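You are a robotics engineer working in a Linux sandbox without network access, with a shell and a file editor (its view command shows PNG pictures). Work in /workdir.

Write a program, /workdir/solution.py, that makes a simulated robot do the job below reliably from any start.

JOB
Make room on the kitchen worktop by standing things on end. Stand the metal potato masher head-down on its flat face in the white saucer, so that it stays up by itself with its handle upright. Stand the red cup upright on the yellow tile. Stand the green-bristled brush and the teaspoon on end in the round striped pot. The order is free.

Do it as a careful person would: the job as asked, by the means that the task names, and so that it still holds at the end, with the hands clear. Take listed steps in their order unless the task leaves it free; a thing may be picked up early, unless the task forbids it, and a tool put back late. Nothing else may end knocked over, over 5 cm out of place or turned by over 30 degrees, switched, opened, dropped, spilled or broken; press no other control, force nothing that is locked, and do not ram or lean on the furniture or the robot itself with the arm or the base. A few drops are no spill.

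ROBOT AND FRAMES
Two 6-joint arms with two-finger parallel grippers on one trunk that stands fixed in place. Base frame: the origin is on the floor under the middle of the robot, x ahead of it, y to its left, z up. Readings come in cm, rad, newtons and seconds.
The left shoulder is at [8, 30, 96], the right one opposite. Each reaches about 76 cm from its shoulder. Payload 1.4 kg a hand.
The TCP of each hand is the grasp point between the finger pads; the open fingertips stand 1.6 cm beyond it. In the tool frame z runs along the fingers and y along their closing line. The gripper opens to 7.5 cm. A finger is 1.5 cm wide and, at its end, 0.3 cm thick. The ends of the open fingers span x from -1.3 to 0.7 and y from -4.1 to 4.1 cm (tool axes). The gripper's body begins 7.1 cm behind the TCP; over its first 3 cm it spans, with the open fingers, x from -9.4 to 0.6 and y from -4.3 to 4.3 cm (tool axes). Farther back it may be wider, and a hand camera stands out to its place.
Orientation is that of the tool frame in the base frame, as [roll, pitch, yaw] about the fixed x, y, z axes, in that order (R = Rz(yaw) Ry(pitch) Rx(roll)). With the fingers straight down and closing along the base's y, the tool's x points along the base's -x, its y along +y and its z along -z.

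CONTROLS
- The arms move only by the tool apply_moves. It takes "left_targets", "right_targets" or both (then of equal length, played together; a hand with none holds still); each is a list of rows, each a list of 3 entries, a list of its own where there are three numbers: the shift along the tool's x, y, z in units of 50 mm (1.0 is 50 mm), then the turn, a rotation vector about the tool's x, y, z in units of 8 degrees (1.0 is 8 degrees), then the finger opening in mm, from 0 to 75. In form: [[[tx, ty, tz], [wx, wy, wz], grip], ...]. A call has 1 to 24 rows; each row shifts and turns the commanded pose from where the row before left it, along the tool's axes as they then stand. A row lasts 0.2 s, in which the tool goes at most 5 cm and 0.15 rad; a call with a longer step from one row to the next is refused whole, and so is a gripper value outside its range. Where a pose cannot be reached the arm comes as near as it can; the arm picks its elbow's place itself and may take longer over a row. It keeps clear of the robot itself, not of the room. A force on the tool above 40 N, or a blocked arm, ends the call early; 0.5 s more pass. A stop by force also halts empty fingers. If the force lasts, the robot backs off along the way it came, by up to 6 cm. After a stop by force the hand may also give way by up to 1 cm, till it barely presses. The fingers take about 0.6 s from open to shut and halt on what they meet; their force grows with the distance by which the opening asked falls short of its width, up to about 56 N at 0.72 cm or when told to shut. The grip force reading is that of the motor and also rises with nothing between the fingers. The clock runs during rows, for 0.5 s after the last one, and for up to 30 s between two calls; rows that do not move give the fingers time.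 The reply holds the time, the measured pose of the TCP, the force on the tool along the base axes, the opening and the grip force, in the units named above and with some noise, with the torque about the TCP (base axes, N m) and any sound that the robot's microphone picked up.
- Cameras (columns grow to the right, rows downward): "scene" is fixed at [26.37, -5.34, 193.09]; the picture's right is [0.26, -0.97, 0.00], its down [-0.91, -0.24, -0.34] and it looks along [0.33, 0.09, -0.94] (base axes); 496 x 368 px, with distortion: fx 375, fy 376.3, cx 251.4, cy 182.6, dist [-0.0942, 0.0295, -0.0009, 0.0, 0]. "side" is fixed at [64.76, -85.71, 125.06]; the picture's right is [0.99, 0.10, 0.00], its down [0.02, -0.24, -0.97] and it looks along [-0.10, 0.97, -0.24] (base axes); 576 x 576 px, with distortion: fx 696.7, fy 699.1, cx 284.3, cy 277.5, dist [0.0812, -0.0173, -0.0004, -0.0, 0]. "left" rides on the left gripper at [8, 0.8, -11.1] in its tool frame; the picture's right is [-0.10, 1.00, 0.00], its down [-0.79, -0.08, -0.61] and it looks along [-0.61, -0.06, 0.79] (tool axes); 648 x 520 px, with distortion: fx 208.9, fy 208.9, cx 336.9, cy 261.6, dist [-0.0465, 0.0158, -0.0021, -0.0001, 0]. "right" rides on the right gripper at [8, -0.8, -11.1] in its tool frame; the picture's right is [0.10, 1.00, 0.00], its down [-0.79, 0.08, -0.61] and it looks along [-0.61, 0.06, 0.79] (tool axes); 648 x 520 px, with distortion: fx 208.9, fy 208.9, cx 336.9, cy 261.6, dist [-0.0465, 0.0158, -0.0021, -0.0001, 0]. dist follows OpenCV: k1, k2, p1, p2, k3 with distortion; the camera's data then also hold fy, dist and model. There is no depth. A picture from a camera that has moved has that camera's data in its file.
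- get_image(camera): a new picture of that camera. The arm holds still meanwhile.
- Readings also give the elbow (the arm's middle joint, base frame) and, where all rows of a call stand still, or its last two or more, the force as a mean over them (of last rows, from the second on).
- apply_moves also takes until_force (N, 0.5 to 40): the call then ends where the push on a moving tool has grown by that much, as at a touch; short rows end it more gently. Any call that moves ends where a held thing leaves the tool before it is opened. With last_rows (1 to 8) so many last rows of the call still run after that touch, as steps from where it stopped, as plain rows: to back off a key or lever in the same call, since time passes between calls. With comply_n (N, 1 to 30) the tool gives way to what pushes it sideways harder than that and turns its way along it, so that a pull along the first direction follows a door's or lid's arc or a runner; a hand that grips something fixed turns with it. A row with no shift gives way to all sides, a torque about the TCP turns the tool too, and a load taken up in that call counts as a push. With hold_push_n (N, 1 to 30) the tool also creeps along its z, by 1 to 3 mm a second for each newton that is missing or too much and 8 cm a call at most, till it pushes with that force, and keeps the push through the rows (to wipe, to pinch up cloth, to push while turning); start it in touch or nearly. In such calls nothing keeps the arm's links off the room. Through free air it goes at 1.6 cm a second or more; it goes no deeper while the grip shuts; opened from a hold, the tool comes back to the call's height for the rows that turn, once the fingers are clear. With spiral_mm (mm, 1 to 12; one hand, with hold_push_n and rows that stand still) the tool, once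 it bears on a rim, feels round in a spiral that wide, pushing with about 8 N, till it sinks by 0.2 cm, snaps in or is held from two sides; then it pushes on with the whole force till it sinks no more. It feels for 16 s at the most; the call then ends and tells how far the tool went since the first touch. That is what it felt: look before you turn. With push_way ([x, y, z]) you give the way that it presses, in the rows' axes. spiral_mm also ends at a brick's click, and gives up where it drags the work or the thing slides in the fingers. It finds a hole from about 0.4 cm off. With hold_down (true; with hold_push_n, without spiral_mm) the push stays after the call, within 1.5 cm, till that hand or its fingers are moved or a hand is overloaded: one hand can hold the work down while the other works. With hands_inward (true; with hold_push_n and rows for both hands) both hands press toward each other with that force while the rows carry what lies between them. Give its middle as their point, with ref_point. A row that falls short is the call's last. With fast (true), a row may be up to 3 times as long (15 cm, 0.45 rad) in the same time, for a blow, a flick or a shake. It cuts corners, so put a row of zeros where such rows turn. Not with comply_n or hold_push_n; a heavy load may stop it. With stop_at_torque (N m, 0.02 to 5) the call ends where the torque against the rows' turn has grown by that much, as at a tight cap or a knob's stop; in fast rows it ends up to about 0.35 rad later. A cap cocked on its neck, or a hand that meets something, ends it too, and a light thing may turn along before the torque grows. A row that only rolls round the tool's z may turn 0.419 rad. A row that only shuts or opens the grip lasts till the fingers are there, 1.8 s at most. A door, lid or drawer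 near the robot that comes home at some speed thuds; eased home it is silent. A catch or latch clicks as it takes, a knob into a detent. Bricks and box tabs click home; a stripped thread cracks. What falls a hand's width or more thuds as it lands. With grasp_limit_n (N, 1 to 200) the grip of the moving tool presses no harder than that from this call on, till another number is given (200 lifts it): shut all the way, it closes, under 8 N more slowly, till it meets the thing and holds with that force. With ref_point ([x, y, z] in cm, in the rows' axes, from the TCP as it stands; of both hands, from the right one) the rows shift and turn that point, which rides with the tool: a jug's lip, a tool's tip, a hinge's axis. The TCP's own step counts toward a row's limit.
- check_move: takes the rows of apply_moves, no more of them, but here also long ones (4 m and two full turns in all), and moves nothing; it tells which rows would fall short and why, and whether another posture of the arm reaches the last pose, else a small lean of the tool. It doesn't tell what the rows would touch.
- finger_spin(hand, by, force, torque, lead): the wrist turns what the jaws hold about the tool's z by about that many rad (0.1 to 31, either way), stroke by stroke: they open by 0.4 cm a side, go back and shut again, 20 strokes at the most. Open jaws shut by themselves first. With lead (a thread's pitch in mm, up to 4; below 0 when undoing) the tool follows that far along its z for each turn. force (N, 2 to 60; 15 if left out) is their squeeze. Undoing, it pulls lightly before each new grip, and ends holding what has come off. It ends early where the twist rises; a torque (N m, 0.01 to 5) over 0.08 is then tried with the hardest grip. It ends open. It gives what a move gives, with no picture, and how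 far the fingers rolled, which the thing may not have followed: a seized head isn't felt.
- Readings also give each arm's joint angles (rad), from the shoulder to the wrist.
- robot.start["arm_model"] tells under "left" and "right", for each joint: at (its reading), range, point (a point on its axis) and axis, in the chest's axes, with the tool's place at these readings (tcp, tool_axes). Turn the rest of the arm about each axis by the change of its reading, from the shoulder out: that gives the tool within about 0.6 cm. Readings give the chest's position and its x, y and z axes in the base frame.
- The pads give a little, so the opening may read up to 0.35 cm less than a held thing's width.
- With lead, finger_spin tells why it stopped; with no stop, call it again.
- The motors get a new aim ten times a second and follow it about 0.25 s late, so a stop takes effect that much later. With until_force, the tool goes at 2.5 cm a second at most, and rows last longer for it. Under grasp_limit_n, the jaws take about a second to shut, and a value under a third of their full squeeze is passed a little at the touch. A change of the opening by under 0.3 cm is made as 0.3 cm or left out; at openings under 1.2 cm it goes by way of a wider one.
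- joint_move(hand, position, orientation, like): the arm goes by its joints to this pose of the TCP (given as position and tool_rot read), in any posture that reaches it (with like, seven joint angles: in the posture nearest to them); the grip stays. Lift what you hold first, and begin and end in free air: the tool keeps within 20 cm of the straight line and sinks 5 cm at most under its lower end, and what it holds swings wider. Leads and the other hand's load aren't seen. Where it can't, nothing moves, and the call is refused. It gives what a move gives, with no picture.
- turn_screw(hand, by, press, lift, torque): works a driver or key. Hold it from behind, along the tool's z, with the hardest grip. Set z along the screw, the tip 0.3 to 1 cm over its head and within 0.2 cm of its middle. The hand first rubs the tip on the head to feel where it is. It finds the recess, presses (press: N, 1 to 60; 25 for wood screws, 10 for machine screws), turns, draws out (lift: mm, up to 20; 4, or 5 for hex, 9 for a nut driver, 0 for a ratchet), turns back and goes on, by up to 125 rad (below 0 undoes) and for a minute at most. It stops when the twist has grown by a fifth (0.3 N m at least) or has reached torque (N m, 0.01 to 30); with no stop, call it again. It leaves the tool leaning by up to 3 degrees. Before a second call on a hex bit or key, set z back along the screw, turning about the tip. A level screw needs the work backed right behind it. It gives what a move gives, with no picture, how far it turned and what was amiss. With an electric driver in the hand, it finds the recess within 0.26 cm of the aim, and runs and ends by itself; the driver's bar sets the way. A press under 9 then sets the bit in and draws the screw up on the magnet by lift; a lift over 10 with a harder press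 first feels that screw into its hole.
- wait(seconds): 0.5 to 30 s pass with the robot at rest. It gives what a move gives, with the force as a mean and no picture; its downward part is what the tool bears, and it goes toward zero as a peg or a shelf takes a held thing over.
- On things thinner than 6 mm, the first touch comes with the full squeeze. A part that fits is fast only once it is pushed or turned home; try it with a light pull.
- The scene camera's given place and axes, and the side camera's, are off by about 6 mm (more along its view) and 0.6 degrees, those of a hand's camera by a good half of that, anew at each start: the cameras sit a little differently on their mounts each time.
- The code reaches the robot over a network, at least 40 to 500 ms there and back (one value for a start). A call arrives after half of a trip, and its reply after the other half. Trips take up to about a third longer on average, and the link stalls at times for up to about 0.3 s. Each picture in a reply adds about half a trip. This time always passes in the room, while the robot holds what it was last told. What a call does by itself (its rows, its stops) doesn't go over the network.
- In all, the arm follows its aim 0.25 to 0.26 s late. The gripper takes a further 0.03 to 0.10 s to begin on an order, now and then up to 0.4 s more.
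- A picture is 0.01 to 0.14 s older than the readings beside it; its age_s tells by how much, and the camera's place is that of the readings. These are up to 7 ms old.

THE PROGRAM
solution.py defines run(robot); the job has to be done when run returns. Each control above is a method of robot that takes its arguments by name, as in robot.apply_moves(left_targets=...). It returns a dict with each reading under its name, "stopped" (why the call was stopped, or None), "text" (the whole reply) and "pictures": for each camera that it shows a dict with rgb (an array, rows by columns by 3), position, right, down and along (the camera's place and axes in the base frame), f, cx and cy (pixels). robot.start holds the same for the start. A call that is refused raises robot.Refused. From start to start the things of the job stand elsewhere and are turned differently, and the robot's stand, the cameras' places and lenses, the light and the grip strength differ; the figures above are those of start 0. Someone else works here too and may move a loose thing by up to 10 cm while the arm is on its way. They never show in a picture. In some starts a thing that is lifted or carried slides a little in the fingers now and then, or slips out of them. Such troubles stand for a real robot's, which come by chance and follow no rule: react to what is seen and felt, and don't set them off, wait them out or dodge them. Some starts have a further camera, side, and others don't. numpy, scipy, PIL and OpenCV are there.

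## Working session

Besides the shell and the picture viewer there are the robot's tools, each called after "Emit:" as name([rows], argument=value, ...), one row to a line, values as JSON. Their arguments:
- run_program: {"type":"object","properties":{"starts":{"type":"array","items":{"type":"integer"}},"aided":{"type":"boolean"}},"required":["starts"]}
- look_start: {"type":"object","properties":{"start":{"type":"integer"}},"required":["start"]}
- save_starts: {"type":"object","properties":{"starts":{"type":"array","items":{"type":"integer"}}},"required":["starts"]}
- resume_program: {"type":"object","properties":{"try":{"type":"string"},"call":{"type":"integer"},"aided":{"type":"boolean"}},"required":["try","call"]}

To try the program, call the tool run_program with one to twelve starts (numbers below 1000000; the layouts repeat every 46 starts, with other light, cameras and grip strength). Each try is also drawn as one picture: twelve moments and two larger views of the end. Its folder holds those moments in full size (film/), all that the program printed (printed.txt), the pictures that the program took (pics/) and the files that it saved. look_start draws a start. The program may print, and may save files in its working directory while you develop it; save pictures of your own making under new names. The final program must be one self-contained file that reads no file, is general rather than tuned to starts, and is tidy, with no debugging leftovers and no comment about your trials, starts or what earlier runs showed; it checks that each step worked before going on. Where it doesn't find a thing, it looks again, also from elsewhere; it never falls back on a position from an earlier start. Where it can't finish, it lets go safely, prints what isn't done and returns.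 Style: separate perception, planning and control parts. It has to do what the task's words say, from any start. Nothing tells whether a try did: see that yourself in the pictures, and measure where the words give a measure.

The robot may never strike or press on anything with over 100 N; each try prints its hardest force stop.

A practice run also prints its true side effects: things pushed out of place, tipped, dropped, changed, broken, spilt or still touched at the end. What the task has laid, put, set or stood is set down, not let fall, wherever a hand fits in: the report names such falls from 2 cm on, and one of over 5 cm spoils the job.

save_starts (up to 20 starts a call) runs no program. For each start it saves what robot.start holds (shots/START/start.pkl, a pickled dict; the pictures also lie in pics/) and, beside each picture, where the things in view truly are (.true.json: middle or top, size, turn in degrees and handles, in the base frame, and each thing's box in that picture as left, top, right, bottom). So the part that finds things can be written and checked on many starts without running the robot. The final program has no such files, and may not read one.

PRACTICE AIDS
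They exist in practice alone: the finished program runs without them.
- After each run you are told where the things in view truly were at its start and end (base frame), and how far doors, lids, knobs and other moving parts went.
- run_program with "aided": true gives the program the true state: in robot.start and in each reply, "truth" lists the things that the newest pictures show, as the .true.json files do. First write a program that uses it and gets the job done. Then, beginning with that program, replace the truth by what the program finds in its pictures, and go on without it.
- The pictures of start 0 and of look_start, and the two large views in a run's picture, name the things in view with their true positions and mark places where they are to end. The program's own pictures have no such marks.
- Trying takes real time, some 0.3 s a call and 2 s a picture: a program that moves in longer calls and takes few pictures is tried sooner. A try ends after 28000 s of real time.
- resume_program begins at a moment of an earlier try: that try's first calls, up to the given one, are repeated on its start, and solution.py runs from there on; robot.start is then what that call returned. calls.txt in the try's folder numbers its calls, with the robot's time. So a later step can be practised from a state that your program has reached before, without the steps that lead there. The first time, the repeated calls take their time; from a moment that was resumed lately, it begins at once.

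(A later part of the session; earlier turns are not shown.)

```bash
cd /workdir && cat src/p0_header.py src/p1_geometry.py src/p2_shapes.py
```

```text
"""Stand a masher in a saucer, a cup on a tile, and a brush and a teaspoon in a pot.

Lengths are in cm and angles in rad. A pose is a 4 x 4 matrix in the base frame;
most functions take whole arrays of poses at once.
"""
import copy
import itertools
from dataclasses import dataclass, field, replace

import cv2
import numpy as np
from scipy import ndimage, sparse
from scipy.spatial.distance import cdist
from scipy.spatial.transform import Rotation

HANDS = ("left", "right")
WORKTOP = 91.0
X, Y, UP = np.eye(3)
DEG = np.pi / 180


class Setback(Exception):
    """A step did not work out; the job looks again and decides anew."""


# ======================================================================
# Geometry and kinematics
# ======================================================================

def unit(v):
    return v / np.maximum(np.linalg.norm(v, axis=-1, keepdims=True), 1e-9)


def shift(x, y=None, z=None):
    """Translation by a vector, or by three numbers."""
    v = np.asarray(x, float) if y is None else np.stack(np.broadcast_arrays(x, y, z), -1)
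    pose = np.tile(np.eye(4), v.shape[:-1] + (1, 1))
    pose[..., :3, 3] = v
    return pose


def turn(axis, angle):
    """Rotation about the axis 'x', 'y' or 'z'."""
    i, j = {"x": (1, 2), "y": (2, 0), "z": (0, 1)}[axis]
    pose = np.tile(np.eye(4), np.shape(angle) + (1, 1))
    pose[..., i, i] = pose[..., j, j] = np.cos(angle)
    pose[..., j, i] = np.sin(angle)
    pose[..., i, j] = -np.sin(angle)
    return pose


def screw(twist):
    """Pose from six numbers: a translation and a rotation vector."""
    twist = np.asarray(twist, float)
    pose = shift(twist[..., :3])
    matrices = Rotation.from_rotvec(twist[..., 3:].reshape(-1, 3)).as_matrix()
    pose[..., :3, :3] = matrices.reshape(twist.shape[:-1] + (3, 3))
    return pose


def unscrew(pose):
    vectors = Rotation.from_matrix(pose[..., :3, :3].reshape(-1, 3, 3)).as_rotvec()
    return np.concatenate([pose[..., :3, 3], vectors.reshape(pose.shape[:-2] + (3,))], -1)


def inverse(pose):
    result = pose.copy()
    result[..., :3, :3] = np.swapaxes(pose[..., :3, :3], -1, -2)
    result[..., :3, 3] = -np.einsum("...ji,...j->...i", pose[..., :3, :3], pose[..., :3, 3])
    return result


def apply(pose, points):
    """Points (n, 3) or one point (3,), given in the pose's frame."""
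    points = np.asarray(points, pose.dtype)
    if points.ndim == 1:
        return pose[..., :3, :3] @ points + pose[..., :3, 3]
    return points @ np.swapaxes(pose[..., :3, :3], -1, -2) + pose[..., None, :3, 3]


def origin(pose):
    return pose[..., :3, 3]


def apart(a, b):
    """Level distance between two poses."""
    return np.linalg.norm(a[..., :2, 3] - b[..., :2, 3], axis=-1)


def angle_between(a, b):
    return np.arccos(np.clip(np.sum(unit(a) * unit(b), -1), -1, 1))


def grid(*axes):
    """Every combination of the axes' values, as one flat array for each axis."""
    return [a.ravel() for a in np.meshgrid(*axes, indexing="ij")]


def subdivide(corners, marks, step):
    """Postures along a path, so dense that the marks on the arm move about a step at a time."""
    path = [np.array(corners[:1])]
    for a, b in zip(corners[:-1], corners[1:]):
        moves = np.diff(marks(np.linspace(a, b, 5)), axis=0)
        count = int(4 * np.linalg.norm(moves, axis=-1).max() / step) + 1
        path.append(np.linspace(a, b, count + 1)[1:])
    return np.concatenate(path)


def opposite(hand):
    return HANDS[1 - HANDS.index(hand)]


def tool_pose(position, heading, tilt, roll=0.0):
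    """Tool whose fingers are tilted from straight down toward the heading."""
    return shift(position) @ turn("z", heading) @ turn("y", np.pi - tilt) @ turn("z", roll)


@dataclass
class Arm:
    """Kinematics from an arm's joint readings: yaw, three pitches, side and roll.

    Without errors it gives the pose that the robot reads, with them the true one.
    errors: 6 joint offsets, 3 sags of the pitch joints, 3 for a shift of the whole arm.
    """
    hand: str
    errors: np.ndarray = field(default_factory=lambda: np.zeros(12))

    SHOULDER, UPPER, FORE, WRIST, TOOL = 2.0, 26.4, (-6.0, 0, 24.5), 7.4, (4.4, 0, 16.65)
    LOW = np.array([-2.5, -1.53, 0.3, -1.535, -1.535, -2.059])
    HIGH = np.array([2.5, 2.05, 3.05, 1.535, 1.535, 2.059])
    HOME = np.array([0, 0.137, 2.065, 0.935, 0, 0])

    def __post_init__(self):
        """The position readings are about right at home, in spite of the offsets."""
        self.side = 1 if self.hand == "left" else -1
        self.base = np.array([6.0, 30.0 * self.side, 96.0])
        drift = origin(self._chain(self.HOME + self._offset(self.HOME))[-1]
                       - self._chain(self.HOME)[-1])
        self.base += self.errors[9:] - drift

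    def _offset(self, q):
        pitch = np.cumsum(q[..., 1:4], -1)
        lever = np.cumsum(np.sin(pitch - [0, 0.24, 0])[..., ::-1], -1)[..., ::-1]
        offset = self.errors[:6] + np.zeros_like(q)
        offset[..., 1:4] += self.errors[6:9] * (lever - [1.5, 1.2, 0.5])
        return offset

    def _chain(self, q):
        q = np.moveaxis(q, -1, 0)
        upper = shift(self.base) @ turn("z", q[0]) @ shift(self.SHOULDER, 0, 0) @ turn("y", q[1])
        fore = upper @ shift(0, 0, self.UPPER) @ turn("y", q[2])
        wrist = fore @ shift(self.FORE) @ turn("y", q[3])
        knuckle = wrist @ shift(0, 0, self.WRIST) @ turn("x", q[4])
        return upper, fore, wrist, knuckle @ turn("z", q[5]) @ shift(self.TOOL)

    def links(self, q):
        """Poses of upper arm, forearm, wrist and tool."""
        q = np.asarray(q, float)
        return self._chain(q + self._offset(q))

    def tool(self, q):
        return self.links(q)[-1]

    def joints(self, tool):
        """Joint readings for tool poses, nan where the arm is too short."""
        x, y, z = np.moveaxis(apply(tool, -np.array(self.TOOL)) - self.base, -1, 0)
        yaw = np.arctan2(y, x)
        m = turn("z", -yaw) @ tool
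        pitch = (np.arctan2(m[..., 0, 2], m[..., 2, 2]) + 1) % (2 * np.pi) - 1
        side = -np.arcsin(np.clip(m[..., 1, 2], -1, 1))
        roll = np.arctan2(m[..., 1, 0], m[..., 1, 1])
        out = np.hypot(x, y) - self.SHOULDER - self.WRIST * np.sin(pitch)
        up = z - self.WRIST * np.cos(pitch)
        upper, fore = self.UPPER, np.linalg.norm(self.FORE)
        cosine = (out ** 2 + up ** 2 - upper ** 2 - fore ** 2) / (2 * upper * fore)
        bend = np.arccos(np.where(np.abs(cosine) <= 1, cosine, np.nan))
        shoulder = np.arctan2(out, up) - np.arctan2(fore * np.sin(bend),
                                                    upper + fore * np.cos(bend))
        elbow = bend + np.arctan2(-self.FORE[0], self.FORE[2])
        q = np.stack([yaw, shoulder, elbow, pitch - shoulder - elbow, side, roll], -1)
        return q - self._offset(q - self._offset(q))

    def leeway(self, q):
        """How far the joints are from their ends; below zero where out of reach."""
        return np.nan_to_num(np.minimum(q - self.LOW, self.HIGH - q).min(-1), nan=-1.0)


# ======================================================================
# Shapes of the things and of the robot
# ======================================================================

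def line(*corners, step=1.0):
    """Points along a polyline and its direction there. Further columns are carried along."""
    corners = np.array(corners, float)
    runs = np.diff(corners[:, :3], axis=0)
    marks = np.r_[0, np.cumsum(np.linalg.norm(runs, axis=1))]
    count = max(1, round(marks[-1] / step))
    at = (np.arange(count) + 0.5) * marks[-1] / count
    points = np.stack([np.interp(at, marks, column) for column in corners.T], 1)
    return points, unit(runs[np.searchsorted(marks, at) - 1])


def ring(radius, z, count, x=0.0):
    angles = 2 * np.pi * (np.arange(count) + 0.5) / count
    out = np.stack([np.cos(angles), np.sin(angles), 0 * angles], 1)
    return out * radius + [x, 0, z], np.cross(UP, out)


def box(x, y, z, step):
    """Outline of a level rectangle, counter-clockwise."""
    return line((x, y, z), (-x, y, z), (-x, -y, z), (x, -y, z), (x, y, z), step=step)


def facing(tangents, slope):
    """Outward normals of a level outline, raised by slope; zero where seen from all sides."""
    if slope is None:
        return 0 * tangents
    return np.cross(tangents, UP) * np.cos(slope * DEG) + UP * np.sin(slope * DEG)


def crease(curve, slope=None):
    """Edge probes on a sharp edge: point, tangent, two half axes (none) and normal."""
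    points, tangents = curve
    return np.stack([points, tangents, 0 * points, 0 * points, facing(tangents, slope)], 1)


def rod(curve, thin):
    """Edge probes on both outlines of a rod; its points carry half width and half thickness."""
    points, tangents = curve
    across = unit(np.cross(tangents, thin))
    axes = [across * points[:, 3:4], np.cross(across, tangents) * points[:, 4:5], 0 * across]
    return np.concatenate([np.stack([points[:, :3], side * tangents] + axes, 1)
                           for side in (1, -1)])


def spots(colour, *curves, slope=None):
    """Colour probes: the colour's name, points and normals."""
    return (colour, np.concatenate([points[:, :3] for points, _ in curves]),
            facing(np.concatenate([tangents for _, tangents in curves]), slope))


def lathe(*profile):
    """Dense points on a body of revolution, from (radius, z) corners."""
    points = line(*[(r, 0, z) for r, z in profile], step=0.25)[0]
    return np.concatenate([ring(r, z, 4 + int(r * 25))[0] for r, _, z in points])


def strip(*corners, thin):
    """Dense points in a rod; its corners carry half width and half thickness."""
    points, tangents = line(*corners, step=0.2)
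    across = unit(np.cross(tangents, thin))
    return np.concatenate([points[:, :3] + a * across * points[:, 3:4]
                           + b * np.cross(across, tangents) * points[:, 4:5]
                           for a in np.linspace(-1, 1, 1 + 2 * int(4 * points[:, 3].max() + 1))
                           for b in (-1, 1)])


class Shape:
    """A thing in its own frame, whose origin is where it rests on the worktop.

    edges and spots are probes to find it with, solid is a cloud of points that fills it,
    and rests are the ways it can lie, the usual one first.
    """
    CELL, BORDER = 0.25, 5.0

    def __init__(self, name, edges, spots=(), solid=(), rests=(np.eye(4),)):
        self.name, self.spots, self.rests, self.solid = name, spots, np.array(rests), bool(solid)
        self.edges = np.concatenate(edges).astype(np.float32)
        if solid:
            cloud = np.concatenate(solid)
            self.corner = cloud.min(0) - self.BORDER
            cells = np.rint((cloud - self.corner) / self.CELL).astype(int)
            empty = np.ones(cells.max(0) + int(self.BORDER / self.CELL), bool)
            empty[tuple(cells.T)] = False
            self.distances = (ndimage.distance_transform_edt(empty) * self.CELL).astype(np.float32)
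            self.hull = self._spread_out(cloud, 40)
            self.middle = (cloud.min(0) + cloud.max(0)) / 2

    @staticmethod
    def _spread_out(cloud, count):
        chosen, gaps = [], np.linalg.norm(cloud - cloud.mean(0), axis=1)
        for _ in range(count):
            chosen.append(cloud[gaps.argmax()])
            gaps = np.minimum(gaps if len(chosen) > 1 else np.inf,
                              np.linalg.norm(cloud - chosen[-1], axis=1))
        return np.array(chosen)

    def distance(self, points):
        """Distance from the thing to points given in its frame."""
        cells = (points - self.corner) / self.CELL
        inside = np.clip(cells, 0, np.array(self.distances.shape) - 1)
        near = self.distances[tuple(np.moveaxis(np.rint(inside).astype(int), -1, 0))]
        return near + np.linalg.norm(cells - inside, axis=-1) * self.CELL


def masher_shape():
    handle = (0, 0, 7.5, 0.8, 0.22), (0, 0, 24.5, 0.8, 0.22)
    wires = [(x, 0, z, 0.22, 0.22) for x, z in ((-2.85, 0.7), (0, 7.4), (2.85, 0.7))]
    eye = [(1.13 * np.sin(a), 0, 25.7 - 1.13 * np.cos(a), 0.17, 0.17)
           for a in np.linspace(0, 2 * np.pi, 9)]
    plate = (-3.3, 0, 0.15, 1.75, 0.15), (3.3, 0, 0.15, 1.75, 0.15)
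    return Shape(
        "masher",
        [rod(line(*handle, step=1.4), Y), rod(line(*wires, step=1.4), Y), rod(line(*eye), Y),
         crease(box(3.3, 1.75, 0.15, 1.0))],
        [spots("dark", line(*handle, step=2.5)), spots("dark", box(2.3, 0.9, 0.3, 2.2))],
        [strip(*handle, thin=Y), strip(*wires, thin=Y), strip(*eye, thin=Y), strip(*plate, thin=UP)],
        [np.eye(4), shift(0, 12, 1.75) @ turn("x", 93.4 * DEG),
         shift(12, 0, 3.3) @ turn("y", -94.5 * DEG)])


def cup_shape():
    body = (0, 0, 0.5, 2.78, 2.78), (0, 0, 5.9, 3.25, 3.25)
    handle = [(x, 0, z, 0.5, 0.5) for x, z in ((3.3, 5.0), (5.2, 5.0), (6.2, 4.4), (6.5, 3.3),
                                               (6.1, 2.1), (5.0, 1.45), (3.0, 1.3))]
    return Shape(
        "cup",
        [rod(line(*body), Y), rod(line(*handle), Y), crease(ring(2.97, 5.92, 20)),
         crease(ring(3.22, 5.95, 16), 150), crease(ring(2.68, 0.2, 16), -15)],
        [spots("red", ring(3.1, 4.6, 8), ring(2.85, 1.8, 8), slope=-5),
         spots("pale", ring(1.8, 5.9, 5), slope=90)],
        [lathe((0, 0), (2.65, 0), (3.2, 6)), strip(*handle, thin=Y)],
        [np.eye(4)] + [shift(0, 0, 2.6) @ turn("y", 84.3 * DEG) @ turn("z", side * 65 * DEG)
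                       for side in (1, -1)])


def spoon_shape():
    handle = [(-7, 0, 0.12, 0.33, 0.1), (-5.5, 0, 0.18, 0.38, 0.1), (-4, 0, 0.35, 0.36, 0.1),
              (-2, 0, 0.7, 0.3, 0.1), (0, 0, 1.0, 0.22, 0.1), (2.3, 0, 1.3, 0.18, 0.1)]
    angles = np.linspace(0, 2 * np.pi, 17)
    rim = np.stack([4.72 - 2.3 * np.cos(angles), -1.45 * np.sin(angles),
                    1.05 + 0.25 * np.cos(angles)], 1)
    bowl = [(x, 0, 0.65, y, 0.3 * y) for x, y, _ in rim[8:] * (1, 1, 0)]
    return Shape(
        "teaspoon",
        [rod(line(*handle, step=0.8), UP), crease(line(*rim[1:-1], step=0.7)),
         crease(line((-7, 0.1, 0.12), (-7, -0.1, 0.12)))],
        [spots("busy", line(*handle, step=1.8))]
        + [spots("busy", line((3.4, y, 1), (6.2, y, 0.8))) for y in (-0.9, 0.9)]
        + [spots("calm", line((-7, y, 0), (1, y, 0), (5, 2 * y, 0), (9.5, y / 2, 0), step=3.5))
           for y in (-1.8, 1.8)],
        [strip(*handle, thin=UP), strip(*bowl, thin=UP)],
        [np.eye(4), shift(0, 0, 1.6) @ turn("y", -5 * DEG) @ turn("x", np.pi)])


def brush_shape():
    handle = [(-10.3, 0, 0.55, 0.85, 0.5), (-7.5, 0, 0.55, 0.95, 0.5), (-3, 0, 0.55, 0.8, 0.5),
              (1, 0, 0.55, 0.95, 0.5), (4.3, 0, 0.55, 1.25, 0.5)]
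    head = (4.3, 0, 0.55, 1.7, 0.55), (10.3, 0, 0.55, 1.75, 0.45)
    return Shape(
        "brush",
        [rod(line(*handle), UP), rod(line(*head), UP),
         crease(line((4.3, -1.2, 0.8), (4.3, 1.2, 0.8), step=0.6)),
         crease(line((10.3, -1.4, 0.55), (10.3, 1.4, 0.55), step=0.7)),
         crease(line((-10.3, -0.5, 0.55), (-10.3, 0.5, 0.55), step=0.5))],
        [spots("green", *[line((4.5, y, 0.7), (10.1, y, 0.7), step=1.4) for y in (-0.9, 0.9)])],
        [strip(*handle, thin=UP), strip(*head, thin=UP)])


def pot_shape():
    wall = ((3.6, 0), (4.0, 1.1), (5.3, 2.4), (6.0, 4.0), (6.3, 5.8), (5.9, 8.1), (5.5, 9.2),
            (4.9, 10.1), (3.7, 11.5), (3.3, 11.9), (2.9, 11.7))
    stripes = ((3.2, 11.95, None), (3.7, 11.55, 50), (4.9, 10.1, 35), (5.5, 9.15, 25),
               (5.8, 8.1, 15), (5.9, 3.9, -15))
    return Shape(
        "pot",
        [crease(ring(r, z, 16), slope) for r, z, slope in stripes],
        [spots("yellow", ring(4.3, 10.85, 10), slope=45),
         spots("green", ring(5.68, 8.6, 10), slope=15), spots("red", ring(1.5, 11.7, 3), slope=90)],
        [lathe(*wall)])


def saucer_shape():
    return Shape(
        "saucer",
        [crease(ring(6.5, 1.2, 40)), crease(ring(3.8, 0.5, 8))],
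        [spots("white", ring(5.5, 1.2, 10), ring(2.2, 0.5, 4)), spots("wood", ring(8.5, 0, 8))],
        [lathe((0, 0.4), (3.75, 0.4), (4.9, 1.2), (6.5, 1.6))])


def tile_shape():
    return Shape(
        "tile",
        [crease(box(5.2, 5.2, 1.2, 1.0))],
        [spots("yellow", box(4.3, 4.3, 1.2, 2.2)), spots("wood", ring(9.5, 0, 6))],
        [strip((-5.25, 0, 0.6, 5.25, 0.55), (5.25, 0, 0.6, 5.25, 0.55), thin=UP)])


def hob_shape():
    """The row of knobs, from the front one on, with the hob's and the worktop's edges."""
    knobs = (0, 12, 24)
    return Shape(
        "hob",
        [rod(line((x, 0, 1, 1.6, 1.6), (x, 0, 3.2, 1.5, 1.5), step=0.7), Y) for x in knobs]
        + [crease(line((-5, -5, 0.3), (30, -5, 0.3), step=3)),
           crease(line((-14.7, -60, 0), (-14.7, 10, 0), step=4))],
        [spots("dark", *[ring(0.6, 2.2, 3, x) for x in knobs]),
         spots("white", line((-5, -3.4, 0.6), (29, -3.4, 0.6), step=6)),
         spots("wood", line((-11, -20, 0), (-11, 10, 0), step=6))])


def fingers_shape():
    """The open fingers' outlines toward the hand's camera, in the tool frame."""
    outline = np.array([(-4.1, 3.75, -3.65), (-0.45, 3.75, 1.25), (0.45, 3.8, 1.58),
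                        (0.47, 4.05, 1.55), (0.75, 4.36, -1.55), (1.1, 5.75, -5.7)])
    return Shape("fingers", [crease(line(*outline * (1, side, 1), step=0.3)) for side in (1, -1)])


class Body:
    """Balls (x, y, z, radius) that fill an arm, in the frames of its links."""
    UPPER = [(0, 0, z, 3.5) for z in (15, 20)] + [(0, 0, 26.4, 4.8)]
    FORE = [(-4.5, 0, 3, 4.2)] + [(-6, 0, z, 3.2) for z in (8, 12, 16, 20)]
    WRIST = [(0, 0, 0, 4.5), (0, 0, 7.4, 3.8), (-6.6, 0, 7.4, 4.2)]
    HAND = ([(-4.4, 0, z, 3.2) for z in (-9, -12.5)] + [(-8, 0, -10, 2.4)]
            + [(x, y, -7.6, 1.9) for x in (-0.8, -4.4, -8) for y in (-3.2, 0, 3.2)]
            + [(x, 0, -11.4, 1.2) for x in (0.5, 3, 5.5)] + [(8.5, 0, -11.6, 2.1)])
    # Balls (x, z, radius) that lie behind a finger's pad, from the tip on.
    FINGER = np.array([(0, 1.15, 0.45), (0.1, 0.3, 0.55), (-0.9, 0, 0.55), (0.1, -0.9, 0.7),
                       (-1.9, -1.3, 0.7), (0, -2.4, 0.95), (-3.4, -2.9, 0.95), (-0.2, -4.3, 1.3),
                       (-5.6, -4.4, 1.1), (-0.3, -6, 1.4), (-8.4, -5.7, 1.3)])
    RADII = np.r_[np.array(UPPER + FORE + WRIST + HAND)[:, 3], np.tile(FINGER[:, 2], 2)]
    LINKS = slice(0, len(UPPER + FORE + WRIST))
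    FINGERS = slice(-2 * len(FINGER), None)

    @classmethod
    def centres(cls, links, opening):
        """The balls' centres, for the links' poses."""
        x, z, radius = cls.FINGER.T
        fingers = [np.stack([x, side * (opening / 2 + radius), z], 1) for side in (1, -1)]
        parts = [np.array(part)[:, :3] for part in (cls.UPPER, cls.FORE, cls.WRIST, cls.HAND)]
        parts[-1] = np.concatenate([parts[-1]] + fingers)
        return np.concatenate([apply(link, part) for link, part in zip(links, parts)], -2)

    @staticmethod
    def blocks(opening):
        """Corners of convex blocks that hold what a hand's camera sees of the hand."""
        finger = np.array([(0.6, 0, 1.7), (-0.6, 0, 1.5), (0.6, 0.4, 1.7), (1.2, 2.3, -5.4),
                           (1.2, 2.3, -6.6), (1.2, 0, -6.6), (-6, 0, -6), (-5, 2, -7)])
        return [(finger + (0, opening / 2, 0)) * (1, side, 1) for side in (1, -1)] + [
            np.stack(grid((1.1, -9), (-4.6, 4.6), (-5.9, -8.4)), 1),
            np.stack(grid((-1.5, -6), (-2.8, 2.8), (-8, -15)), 1)]
```

```bash
cd /workdir && cat src/p3_views.py src/p4_calib.py src/p5_fit.py
```

```text
# ======================================================================
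# Perception: pictures and the cameras' calibration
# ======================================================================

def sample(image, uv):
    """Values of a float image at an array of pixels; nan off the picture."""
    flat = uv.reshape(-1, 2)
    padded = np.concatenate([flat, np.zeros((1024 - len(flat) % 1024, 2), np.float32)])
    values = cv2.remap(image, padded.reshape(-1, 1024, 2), None, cv2.INTER_LINEAR,
                       borderValue=(np.nan,) * 4)
    values = values.reshape((-1,) + image.shape[2:])
    return values[:len(flat)].reshape(uv.shape[:-1] + image.shape[2:])


def overlaps(rays, centres, radii):
    """Whether unit rays from the origin meet any of some balls."""
    least = np.sqrt(np.maximum(np.sum(centres ** 2, -1) - radii ** 2, 0))
    return (rays @ np.swapaxes(centres, -1, -2) > least[..., None, :]).any(-1)


def in_sight(points, centre, radius):
    """Whether a ball leaves points in sight from the origin."""
    length = np.einsum("...i,...i", points, points)
    ahead = np.einsum("...i,...i", points, centre)
    share = np.clip(ahead / length, 0, 1)
    return np.sum(centre ** 2, -1) - share * (2 * ahead - share * length) > radius ** 2


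class View:
    """A picture with its lens, the camera's given pose and its calibrated pose."""

    # Lowest and highest lightness, redness and yellowness, as logarithms against the wood.
    COLOURS = {"wood": ((-0.5, -0.08, -0.1), (0.4, 0.13, 0.22)),
               "white": ((-0.6, -0.3, -0.5), (9, -0.05, -0.07)),
               "pale": ((-1.2, -0.3, -0.5), (9, 0.05, 0.05)),
               "dark": ((-9, -0.3, -0.6), (-0.5, 0.15, 0.15)),
               "red": ((-9, 0.25, -9), (9, 9, 9)),
               "yellow": ((-0.9, -0.25, 0.2), (9, 0.12, 9)),
               "green": ((-9, -9, -0.3), (9, -0.23, 9))}
    SOFTNESS = np.array([0.3, 0.06, 0.08], np.float32)

    def __init__(self, camera, picture):
        self.camera = camera
        self.rgb = np.ascontiguousarray(picture["rgb"][..., :3], np.uint8)
        self.focal = (picture["f"], picture.get("fy", picture["f"]))
        self.centre = (picture["cx"], picture["cy"])
        self.dist = [float(d) for d in picture.get("dist", np.zeros(5))]
        u, _, vt = np.linalg.svd(np.array([picture[k] for k in ("right", "down", "along")]).T)
        self.given = shift(picture["position"])
        self.given[:3, :3] = u @ vt
        self.pose = self.given
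        self.joints = None
        self.slack = np.zeros(6)
        self.hidden = np.zeros(self.rgb.shape[:2], bool)
        self.features = []
        self.wood = np.zeros(3, np.float32)
        self.maps = {}

    def pixels(self, local):
        """Pixels of points in the camera's frame; those behind it fall off the picture."""
        depth = np.maximum(local[..., 2], 1e-3)
        x, y = local[..., 0] / depth, local[..., 1] / depth
        r = np.minimum(x * x + y * y, 6)
        k1, k2, p1, p2 = self.dist[:4]
        gain = 1 + r * (k1 + k2 * r) + 2 * (p1 * y + p2 * x)
        uv = np.stack([(x * gain + p2 * r) * self.focal[0] + self.centre[0],
                       (y * gain + p1 * r) * self.focal[1] + self.centre[1]], -1)
        return np.clip(uv, -3000, 3000).astype(np.float32)

    def project(self, points):
        return self.pixels((points - origin(self.pose)) @ self.pose[:3, :3])

    def hide_blocks(self, blocks):
        """Ignore convex blocks, given by their corners in the camera's frame."""
        mask = np.zeros(self.hidden.shape, np.uint8)
        for corners in blocks:
            cv2.fillConvexPoly(mask, cv2.convexHull(np.rint(self.pixels(corners)).astype(np.int32)), 1)
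        self.hidden |= cv2.dilate(mask, np.ones((5, 5), np.uint8)) > 0

    def hide_balls(self, centres, radii):
        height, width = self.hidden.shape
        rows, columns = grid(np.arange(1.5, height, 4), np.arange(1.5, width, 4))
        plane = cv2.undistortPoints((np.c_[columns, rows][:, None] - self.centre) / self.focal,
                                    np.eye(3), np.array(self.dist))[:, 0]
        covered = overlaps(unit(np.c_[plane, np.ones(len(plane))]),
                           apply(inverse(self.pose), centres), radii)
        coarse = covered.reshape(len(np.unique(rows)), -1).astype(np.uint8)
        self.hidden |= cv2.resize(coarse, (width, height), interpolation=cv2.INTER_NEAREST) > 0

    def tones(self):
        """Lightness, redness and yellowness; nan where the robot is in the way."""
        if "tones" not in self.maps:
            smooth = cv2.GaussianBlur(self.rgb.astype(np.float32), (0, 0), 0.7)
            mix = np.array([(1 / 3, 1, 0.5), (1 / 3, -1, 0.5), (1 / 3, 0, -1)], np.float32)
            tones = np.log(smooth + 20) @ mix
            detail = np.abs(tones - cv2.GaussianBlur(tones, (0, 0), 3))[..., 0]
            busy = np.clip(cv2.GaussianBlur(detail, (0, 0), 1.2) / 0.05 - 0.4, 0, 1)
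            tones[self.hidden] = busy[self.hidden] = np.nan
            self.maps.update(tones=tones, busy=busy, calm=1 - busy)
        return self.maps["tones"]

    def balance(self, otherwise):
        """Take the tone of the worktop's wood from this picture, if it shows enough of it."""
        x, y = grid(np.arange(38, 80.0), np.arange(-30, 30.0))
        tones = sample(self.tones(), self.project(np.c_[x, y, np.full(len(x), WORKTOP)]))
        tones = tones[np.isfinite(tones[:, 0])]
        woody = tones[(np.abs(tones[:, 1:] - otherwise[1:]) < (0.13, 0.22)).all(1)]
        self.wood = np.median(woody, 0) if len(woody) > 150 else otherwise

    def colour(self, name):
        """How well each pixel has a colour, or is busy or calm, from 0 to 1."""
        tones = self.tones()
        if name not in self.maps:
            low, high = np.float32(self.COLOURS[name]) + self.wood
            inside = np.minimum(tones - low, high - tones) / self.SOFTNESS
            self.maps[name] = np.clip(inside.min(2) + 0.5, 0, 1)
        return self.maps[name]


class Calibration:
    """Finds where the cameras and hands truly are, by bundle adjustment.

    The readings come from the motors and are degrees off. Texture on the worktop and
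    the wall is matched between pictures, and the offsets and sag of the joints, the
    cameras' mounts and a little slack for each picture are fitted to the matches.
    """

    # Planes on which pictures are straightened for matching: corner, steps, size.
    PLANES = (((100, 65, WORKTOP), (0, -0.2, 0), (-0.2, 0, 0), (600, 350)),
              ((92, 75, 150), (0, -0.25, 0), (0, 0, -0.25), (560, 260)))
    # Expected sizes of the errors: of an arm and its camera's mount, the scene camera, a picture.
    ARM_SPREAD = np.r_[np.array([0.7, 0.5, 0.5, 3, 2, 3, 0.2, 0.2, 0.2]) * DEG, np.full(3, 0.2),
                       np.full(3, 0.3), np.full(3, 0.2 * DEG)]
    SCENE_SPREAD = np.r_[0.5, 0.5, 0.8, np.full(3, 0.5 * DEG)]
    SLACK_SPREAD = np.r_[np.full(3, 0.06), np.full(3, 0.15 * DEG)]
    SPAN = {"left": slice(0, 18), "right": slice(18, 36), "scene": slice(36, 42)}
    MATCH_NOISE, FINGER_NOISE = 0.005, 0.03
    PARTNERS, MATCHES_PER_PAIR = 8, 70

    def __init__(self, mounts):
        self.mounts = mounts
        self.errors = np.zeros(42)
        self.arms = {hand: Arm(hand) for hand in HANDS}
        self.fingertips = {}
        self.views = []
        self.matches = np.zeros((0, 9))

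    def mount(self, hand):
        return self.mounts[hand] @ screw(self.errors[self.SPAN[hand]][12:])

    def _camera_poses(self, views, errors, slack):
        """Poses of views that one camera took."""
        camera = views[0].camera
        if camera not in HANDS:
            return np.array([view.given for view in views]) @ screw(errors)
        tools = Arm(camera, errors[:12]).tool([view.joints for view in views])
        return tools @ screw(slack) @ self.mounts[camera] @ screw(errors[12:])

    def place(self, view):
        """Give a new view its pose from what is known so far."""
        if view.camera in HANDS:
            view.joints = Arm(view.camera).joints(view.given @ inverse(self.mounts[view.camera]))
        errors = self.errors[self.SPAN[view.camera]]
        view.pose = self._camera_poses([view], errors, view.slack)[0]

    def _features(self, view, plane):
        """Rays, descriptors and places of the features on a straightened picture."""
        corner, across, down = (np.array(v, float) for v in plane[:3])
        cols, rows = np.meshgrid(*map(np.arange, plane[3]))
        uv = view.project(corner + cols[..., None] * across + rows[..., None] * down)
        grey = cv2.cvtColor(view.rgb, cv2.COLOR_RGB2GRAY)
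        flat = cv2.remap(grey, uv, None, cv2.INTER_CUBIC, borderMode=cv2.BORDER_REPLICATE)
        free = cv2.remap((~view.hidden).astype(np.uint8), uv, None, cv2.INTER_NEAREST)
        sift = cv2.SIFT_create(contrastThreshold=0.012)
        found = sift.detect(flat, cv2.erode(free, np.ones((9, 9), np.uint8)))
        keys = list({key.pt: key for key in found}.values())
        if len(keys) < 5:
            return None
        for key in keys:
            key.angle = 0
        keys, words = sift.compute(flat, keys)
        spots = np.array([key.pt for key in keys]) - 0.25
        places = corner + spots[:, :1] * across + spots[:, 1:] * down
        rays = unit(apply(inverse(view.pose), places))
        return rays, np.sqrt(words / words.sum(1, keepdims=True)), places.astype(np.float32)

    def _match(self, i, j):
        """Rows of: both views' numbers, both rays, and a flag for lying on the worktop."""
        rows = [np.zeros((0, 9))]
        for a, b in zip(self.views[i].features, self.views[j].features):
            if a is None or b is None:
                continue
            cost = 2 - 2 * a[1] @ b[1].T
            gap = np.sum(a[2] ** 2, 1)[:, None] + np.sum(b[2] ** 2, 1) - 2 * a[2] @ b[2].T
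            cost[gap > 14 ** 2] = 9
            best, lowest = cost.argmin(1), np.partition(cost, 1, 1)
            mutual = cost.argmin(0)[best] == np.arange(len(best))
            good = np.flatnonzero(mutual & (lowest[:, 0] < np.minimum(0.2, 0.55 * lowest[:, 1])))
            good = good[np.linspace(0, len(good) - 1, min(len(good), self.MATCHES_PER_PAIR),
                                    dtype=int)]
            rows.append(np.c_[np.tile([i, j], (len(good), 1)), a[0][good], b[0][best[good]],
                              self._bare(self.views[i], a[2][good])])
        return np.concatenate(rows)

    @staticmethod
    def _bare(view, places):
        """Whether places on a matching plane are plain wood of the worktop."""
        near = (places[:, 2] == WORKTOP) & (places[:, 0] > 38) & (places[:, 0] < 78)
        return near & (sample(cv2.blur(view.colour("wood"), (9, 9)), view.project(places)) > 0.8)

    def add(self, view):
        view.features = [self._features(view, plane) for plane in self.PLANES]
        new = len(self.views)
        self.views.append(view)
        pairs = [self._match(new, old) for old in range(new)
                 if np.linalg.norm(origin(view.pose) - origin(self.views[old].pose)) > 2.5]
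        pairs.sort(key=len, reverse=True)
        others = [p for p in pairs[self.PARTNERS:] if len(p) and p[0, 1] == 0]
        self.matches = np.concatenate([self.matches] + pairs[:self.PARTNERS] + others)

    def _misfit(self, p1, a, p2, b):
        """Angles by which matches miss: across their epipolar line, and along it
        if they lie on the worktop."""
        base = p2 - p1 + 1e-6
        n1, n2 = np.cross(base, a), np.cross(base, b)
        across = np.sum(n1 * b, 1) / np.sqrt(np.sum(n1 ** 2 + n2 ** 2, 1))
        level = unit(base[:, :2])
        spots, blur = [], 0
        for p, ray in ((p1, a), (p2, b)):
            fall = np.minimum(ray[:, 2], -0.05)
            length = (WORKTOP - p[:, 2]) / fall
            spots.append(p[:, :2] + ray[:, :2] * length[:, None])
            blur = blur + length ** 2 * (1 + (np.sum(ray[:, :2] * level, 1) / fall) ** 2)
        return np.stack([across, np.sum((spots[0] - spots[1]) * level, 1) / np.sqrt(blur)])

    def _match_equations(self, tolerance):
        """Weighted misfits and their derivatives by a small twist of each camera."""
        poses = np.array([view.pose for view in self.views])
        ends = self.matches[:, :2].astype(int).T
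        rays = (self.matches[:, 2:5], self.matches[:, 5:8])

        def place(camera_poses, end):
            pose = camera_poses[ends[end]]
            return origin(pose), np.einsum("nij,nj->ni", pose[:, :3, :3], rays[end])

        first, second = place(poses, 0), place(poses, 1)
        misfit = self._misfit(*first, *second)
        nudged = [poses @ screw(step) for step in np.eye(6) * 1e-6]
        slopes = np.stack([self._misfit(*place(p, 0), *second) for p in nudged]
                          + [self._misfit(*first, *place(p, 1)) for p in nudged], -1)
        weight = 1 / (1 + np.cumsum(misfit ** 2, 0) / tolerance ** 2) / self.MATCH_NOISE
        weight[1] *= self.matches[:, 8]
        slopes = (slopes - misfit[..., None]) * weight[..., None] / 1e-6
        columns = np.tile((ends.T[:, :, None] * 6 + np.arange(6)).ravel(), 2)
        matrix = sparse.csr_matrix((slopes.ravel(), columns, np.arange(0, slopes.size + 1, 12)),
                                   shape=(misfit.size, 6 * len(poses)))
        return (matrix.T @ matrix).toarray(), matrix.T @ (misfit * weight).ravel()

    def _pose_slopes(self):
        """Derivatives of the views' poses by the errors and by their slack."""
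        count = len(self.views)
        slopes = np.zeros((count, 6, 42 + 6 * count))
        for camera, span in self.SPAN.items():
            numbers = [n for n, view in enumerate(self.views) if view.camera == camera]
            if not numbers:
                continue
            views, errors = [self.views[n] for n in numbers], self.errors[span]
            slack = np.array([view.slack for view in views])
            nudged = [self._camera_poses(views, errors + step, slack)
                      for step in np.eye(len(errors)) * 1e-6]
            nudged += [self._camera_poses(views, errors, slack + step) for step in np.eye(6) * 1e-6]
            twists = unscrew(inverse(np.array([view.pose for view in views])) @ np.array(nudged))
            for n, twist in zip(numbers, twists.transpose(1, 2, 0) / 1e-6):
                slopes[n, :, span] = twist[:, :-6]
                slopes[n, :, 42 + 6 * n:48 + 6 * n] = twist[:, -6:]
        return slopes.reshape(6 * count, -1)

    def adjust(self, tolerances):
        """One Gauss-Newton step for each tolerance, beyond which a match counts as wrong."""
        spread = np.r_[self.ARM_SPREAD, self.ARM_SPREAD, self.SCENE_SPREAD,
                       np.tile(self.SLACK_SPREAD, len(self.views))]
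        for tolerance in tolerances:
            x = np.concatenate([self.errors] + [view.slack for view in self.views])
            chain = self._pose_slopes()
            normal, gradient = self._match_equations(tolerance)
            normal = chain.T @ normal @ chain + np.diag(spread ** -2)
            gradient = chain.T @ gradient + x / spread ** 2
            for hand, (point, seen) in self.fingertips.items():
                part = slice(self.SPAN[hand].start + 12, self.SPAN[hand].stop)
                nudged = self.mounts[hand] @ screw(x[part] + np.eye(6) * 1e-6)
                now = apply(inverse(self.mount(hand)), point)
                slopes = (apply(inverse(nudged), point) - now).T / 1e-6 / self.FINGER_NOISE
                normal[part, part] += slopes.T @ slopes
                gradient[part] += slopes.T @ (now - seen) / self.FINGER_NOISE
            x -= np.linalg.solve(normal, gradient)
            self.errors = x[:42]
            self.arms = {hand: Arm(hand, x[self.SPAN[hand]][:12]) for hand in HANDS}
            for view, slack in zip(self.views, x[42:].reshape(-1, 6)):
                view.slack = slack
                errors = self.errors[self.SPAN[view.camera]]
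                view.pose = self._camera_poses([view], errors, slack)[0]




# ======================================================================
# Perception: fitting shapes to pictures
# ======================================================================

class Sight:
    """The evidence that one view gives for poses of a shape.

    The poses are given in a frame; screens are balls that hide what lies behind them.
    """

    def __init__(self, view, shape, frame=np.eye(4), screens=(), lying=True):
        self.view, self.shape = view, shape
        self.frame = inverse(view.pose) @ frame
        self.screens = [(apply(inverse(view.pose), centre).astype(np.float32), radius)
                        for centre, radius in screens]
        self.spots = [group for group in shape.spots if lying or group[0] not in ("wood", "calm")]

    def _open(self, points):
        """Whether the screens leave points in the camera's frame in sight."""
        return np.all([in_sight(points, *screen) for screen in self.screens], 0)

    def edges(self, poses, reach):
        """For each edge probe, by how much the contrast across it exceeds that along it.

        Pixels as far as reach to either side are compared. Unseen probes give nan.
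        """
        local = (self.frame @ poses).astype(np.float32)
        points, tangents, wide, thick, normals = self.shape.edges.transpose(1, 0, 2)
        rays = points - origin(inverse(local))[:, None]
        out = np.cross(tangents, rays)
        distance = np.sqrt(np.einsum("...i,...i", out, out)) + 1e-6
        extent = np.hypot(*(np.einsum("nmi,mi->nm", out, axis) for axis in (wide, thick))) / distance
        extent /= np.sqrt(np.maximum(1 - (extent / distance) ** 2, 0.2))
        least = (local[:, 2, :3] @ points.T + local[:, 2, 3:]) * (reach / self.view.focal[0])
        extent = np.where(extent > 0, np.maximum(extent, least), 0)
        outline = points + out * (extent / distance)[..., None]
        seen = apply(local, outline)
        uv = self.view.pixels(seen)
        along = reach * unit(self.view.pixels(apply(local, outline + 0.2 * tangents)) - uv)
        contrasts = []
        for step in (along[..., ::-1] * np.float32([1, -1]), along):
            change = sample(self.view.tones(), uv + step) - sample(self.view.tones(), uv - step)
            contrasts.append(1 / (1 + 4 * np.sqrt(change ** 2 @ np.float32([1, 4, 3]))))
        front = np.einsum("nmi,mi->nm", rays, normals) <= 0
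        return np.where(front & self._open(seen), contrasts[1] - contrasts[0], np.nan)

    def colours(self, poses):
        """How many colour probes are seen, and how well all the colours agree, from 0 to 1."""
        local = (self.frame @ poses).astype(np.float32)
        camera = origin(inverse(local))
        count, groups, agreement = (np.zeros(len(poses)) for _ in range(3))
        for colour, points, normals in self.spots:
            seen = apply(local, points)
            fit = sample(self.view.colour(colour), self.view.pixels(seen))
            valid = (camera @ normals.T >= np.sum(points * normals, 1)) & self._open(seen)
            valid &= np.isfinite(fit)
            number = valid.sum(1)
            mean = np.where(valid, fit, 0).sum(1) / np.maximum(number, 1)
            agreement += np.log(0.05 + 0.95 * mean) * (number > 0)
            groups += number > 0
            count += number
        return count * (groups / max(len(self.spots), 1)), np.exp(agreement / np.maximum(groups, 1))


class Fit:
    """Searches for the pose with which a shape best explains some sights."""

    CHANCE_COLOUR, CHANCE_EDGE, KEPT = 0.4, 0.1, 12

    def __init__(self, sights):
        self.sights = sights
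        self.random = np.random.default_rng(0)

    def score(self, poses, reach=None):
        """Evidence beyond chance, summed over the probes; without reach, of colours alone."""
        flat = poses.reshape(-1, 4, 4)
        total = np.zeros(len(flat))
        for sight in self.sights:
            count, agreement = sight.colours(flat)
            total += count * (agreement - self.CHANCE_COLOUR)
            if reach:
                total += np.nansum(sight.edges(flat, reach) - self.CHANCE_EDGE, 1)
        return total.reshape(poses.shape[:-2])

    def quality(self, pose):
        """How many whole outlines the sights add up to, and how well edges and colours agree."""
        edges = np.array([sight.edges(pose[None], 1.2)[0] for sight in self.sights])
        count, agreement = np.array([sight.colours(pose[None]) for sight in self.sights])[..., 0].T
        seen = np.isfinite(edges).sum()
        return (seen / edges.shape[1], np.nansum(edges) / max(seen, 1),
                count @ agreement / count.sum() if count.any() else 1.0)

    def refine(self, pivots, tails, spread, reaches=(3, 2.5, 2, 1.5, 1.2, 1.2, 1.2), tries=96):
        """Best poses of the form pivot @ screw(twist) @ tail, and their scores.

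        A cross-entropy search from each pivot, for twists of about the given spread.
        """
        count = len(pivots)
        best = np.zeros((count, 1, 6))
        steps = self.random.normal(size=(count, 3 * tries, 6))
        for reach in reaches:
            steps[:, 0] = 0
            twists = best + steps
            scores = self.score(pivots[:, None] @ screw(twists * spread) @ tails[:, None], reach)
            scores -= 0.1 * np.sum(twists ** 2 * (spread > 0), -1)
            kept = np.take_along_axis(twists, np.argsort(-scores, 1)[:, :self.KEPT, None], 1)
            best = kept[:, :1]
            steps = self.random.normal(size=(count, tries, self.KEPT)) @ (kept - best)
            steps *= self.random.uniform(0.3, 1.2, (count, tries, 1)) / np.sqrt(self.KEPT)
        return pivots @ screw(best[:, 0] * spread) @ tails, scores.max(1)

    def search(self, pivots, tails, spread, seeds=8):
        """The best pose near any of many guesses, each a pivot with its tail."""
        poses = pivots @ tails
        chosen = np.argsort(-self.score(poses))[:1500]
        scores = self.score(poses[chosen], 3)
        marks = apply(poses[chosen], self.sights[0].shape.edges[::12, 0])
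        picks = []
        for _ in range(seeds):
            picks.append(chosen[scores.argmax()])
            scores[np.linalg.norm(marks - marks[scores.argmax()], axis=-1).max(1) < 2.5] = -np.inf
        poses, scores = self.refine(pivots[picks], tails[picks], spread, (3, 2.5, 2, 1.5), 48)
        tail = tails[picks][scores.argmax(), None]
        return self.refine(poses[scores.argmax()] @ inverse(tail), tail, spread / 3)[0][0]
```

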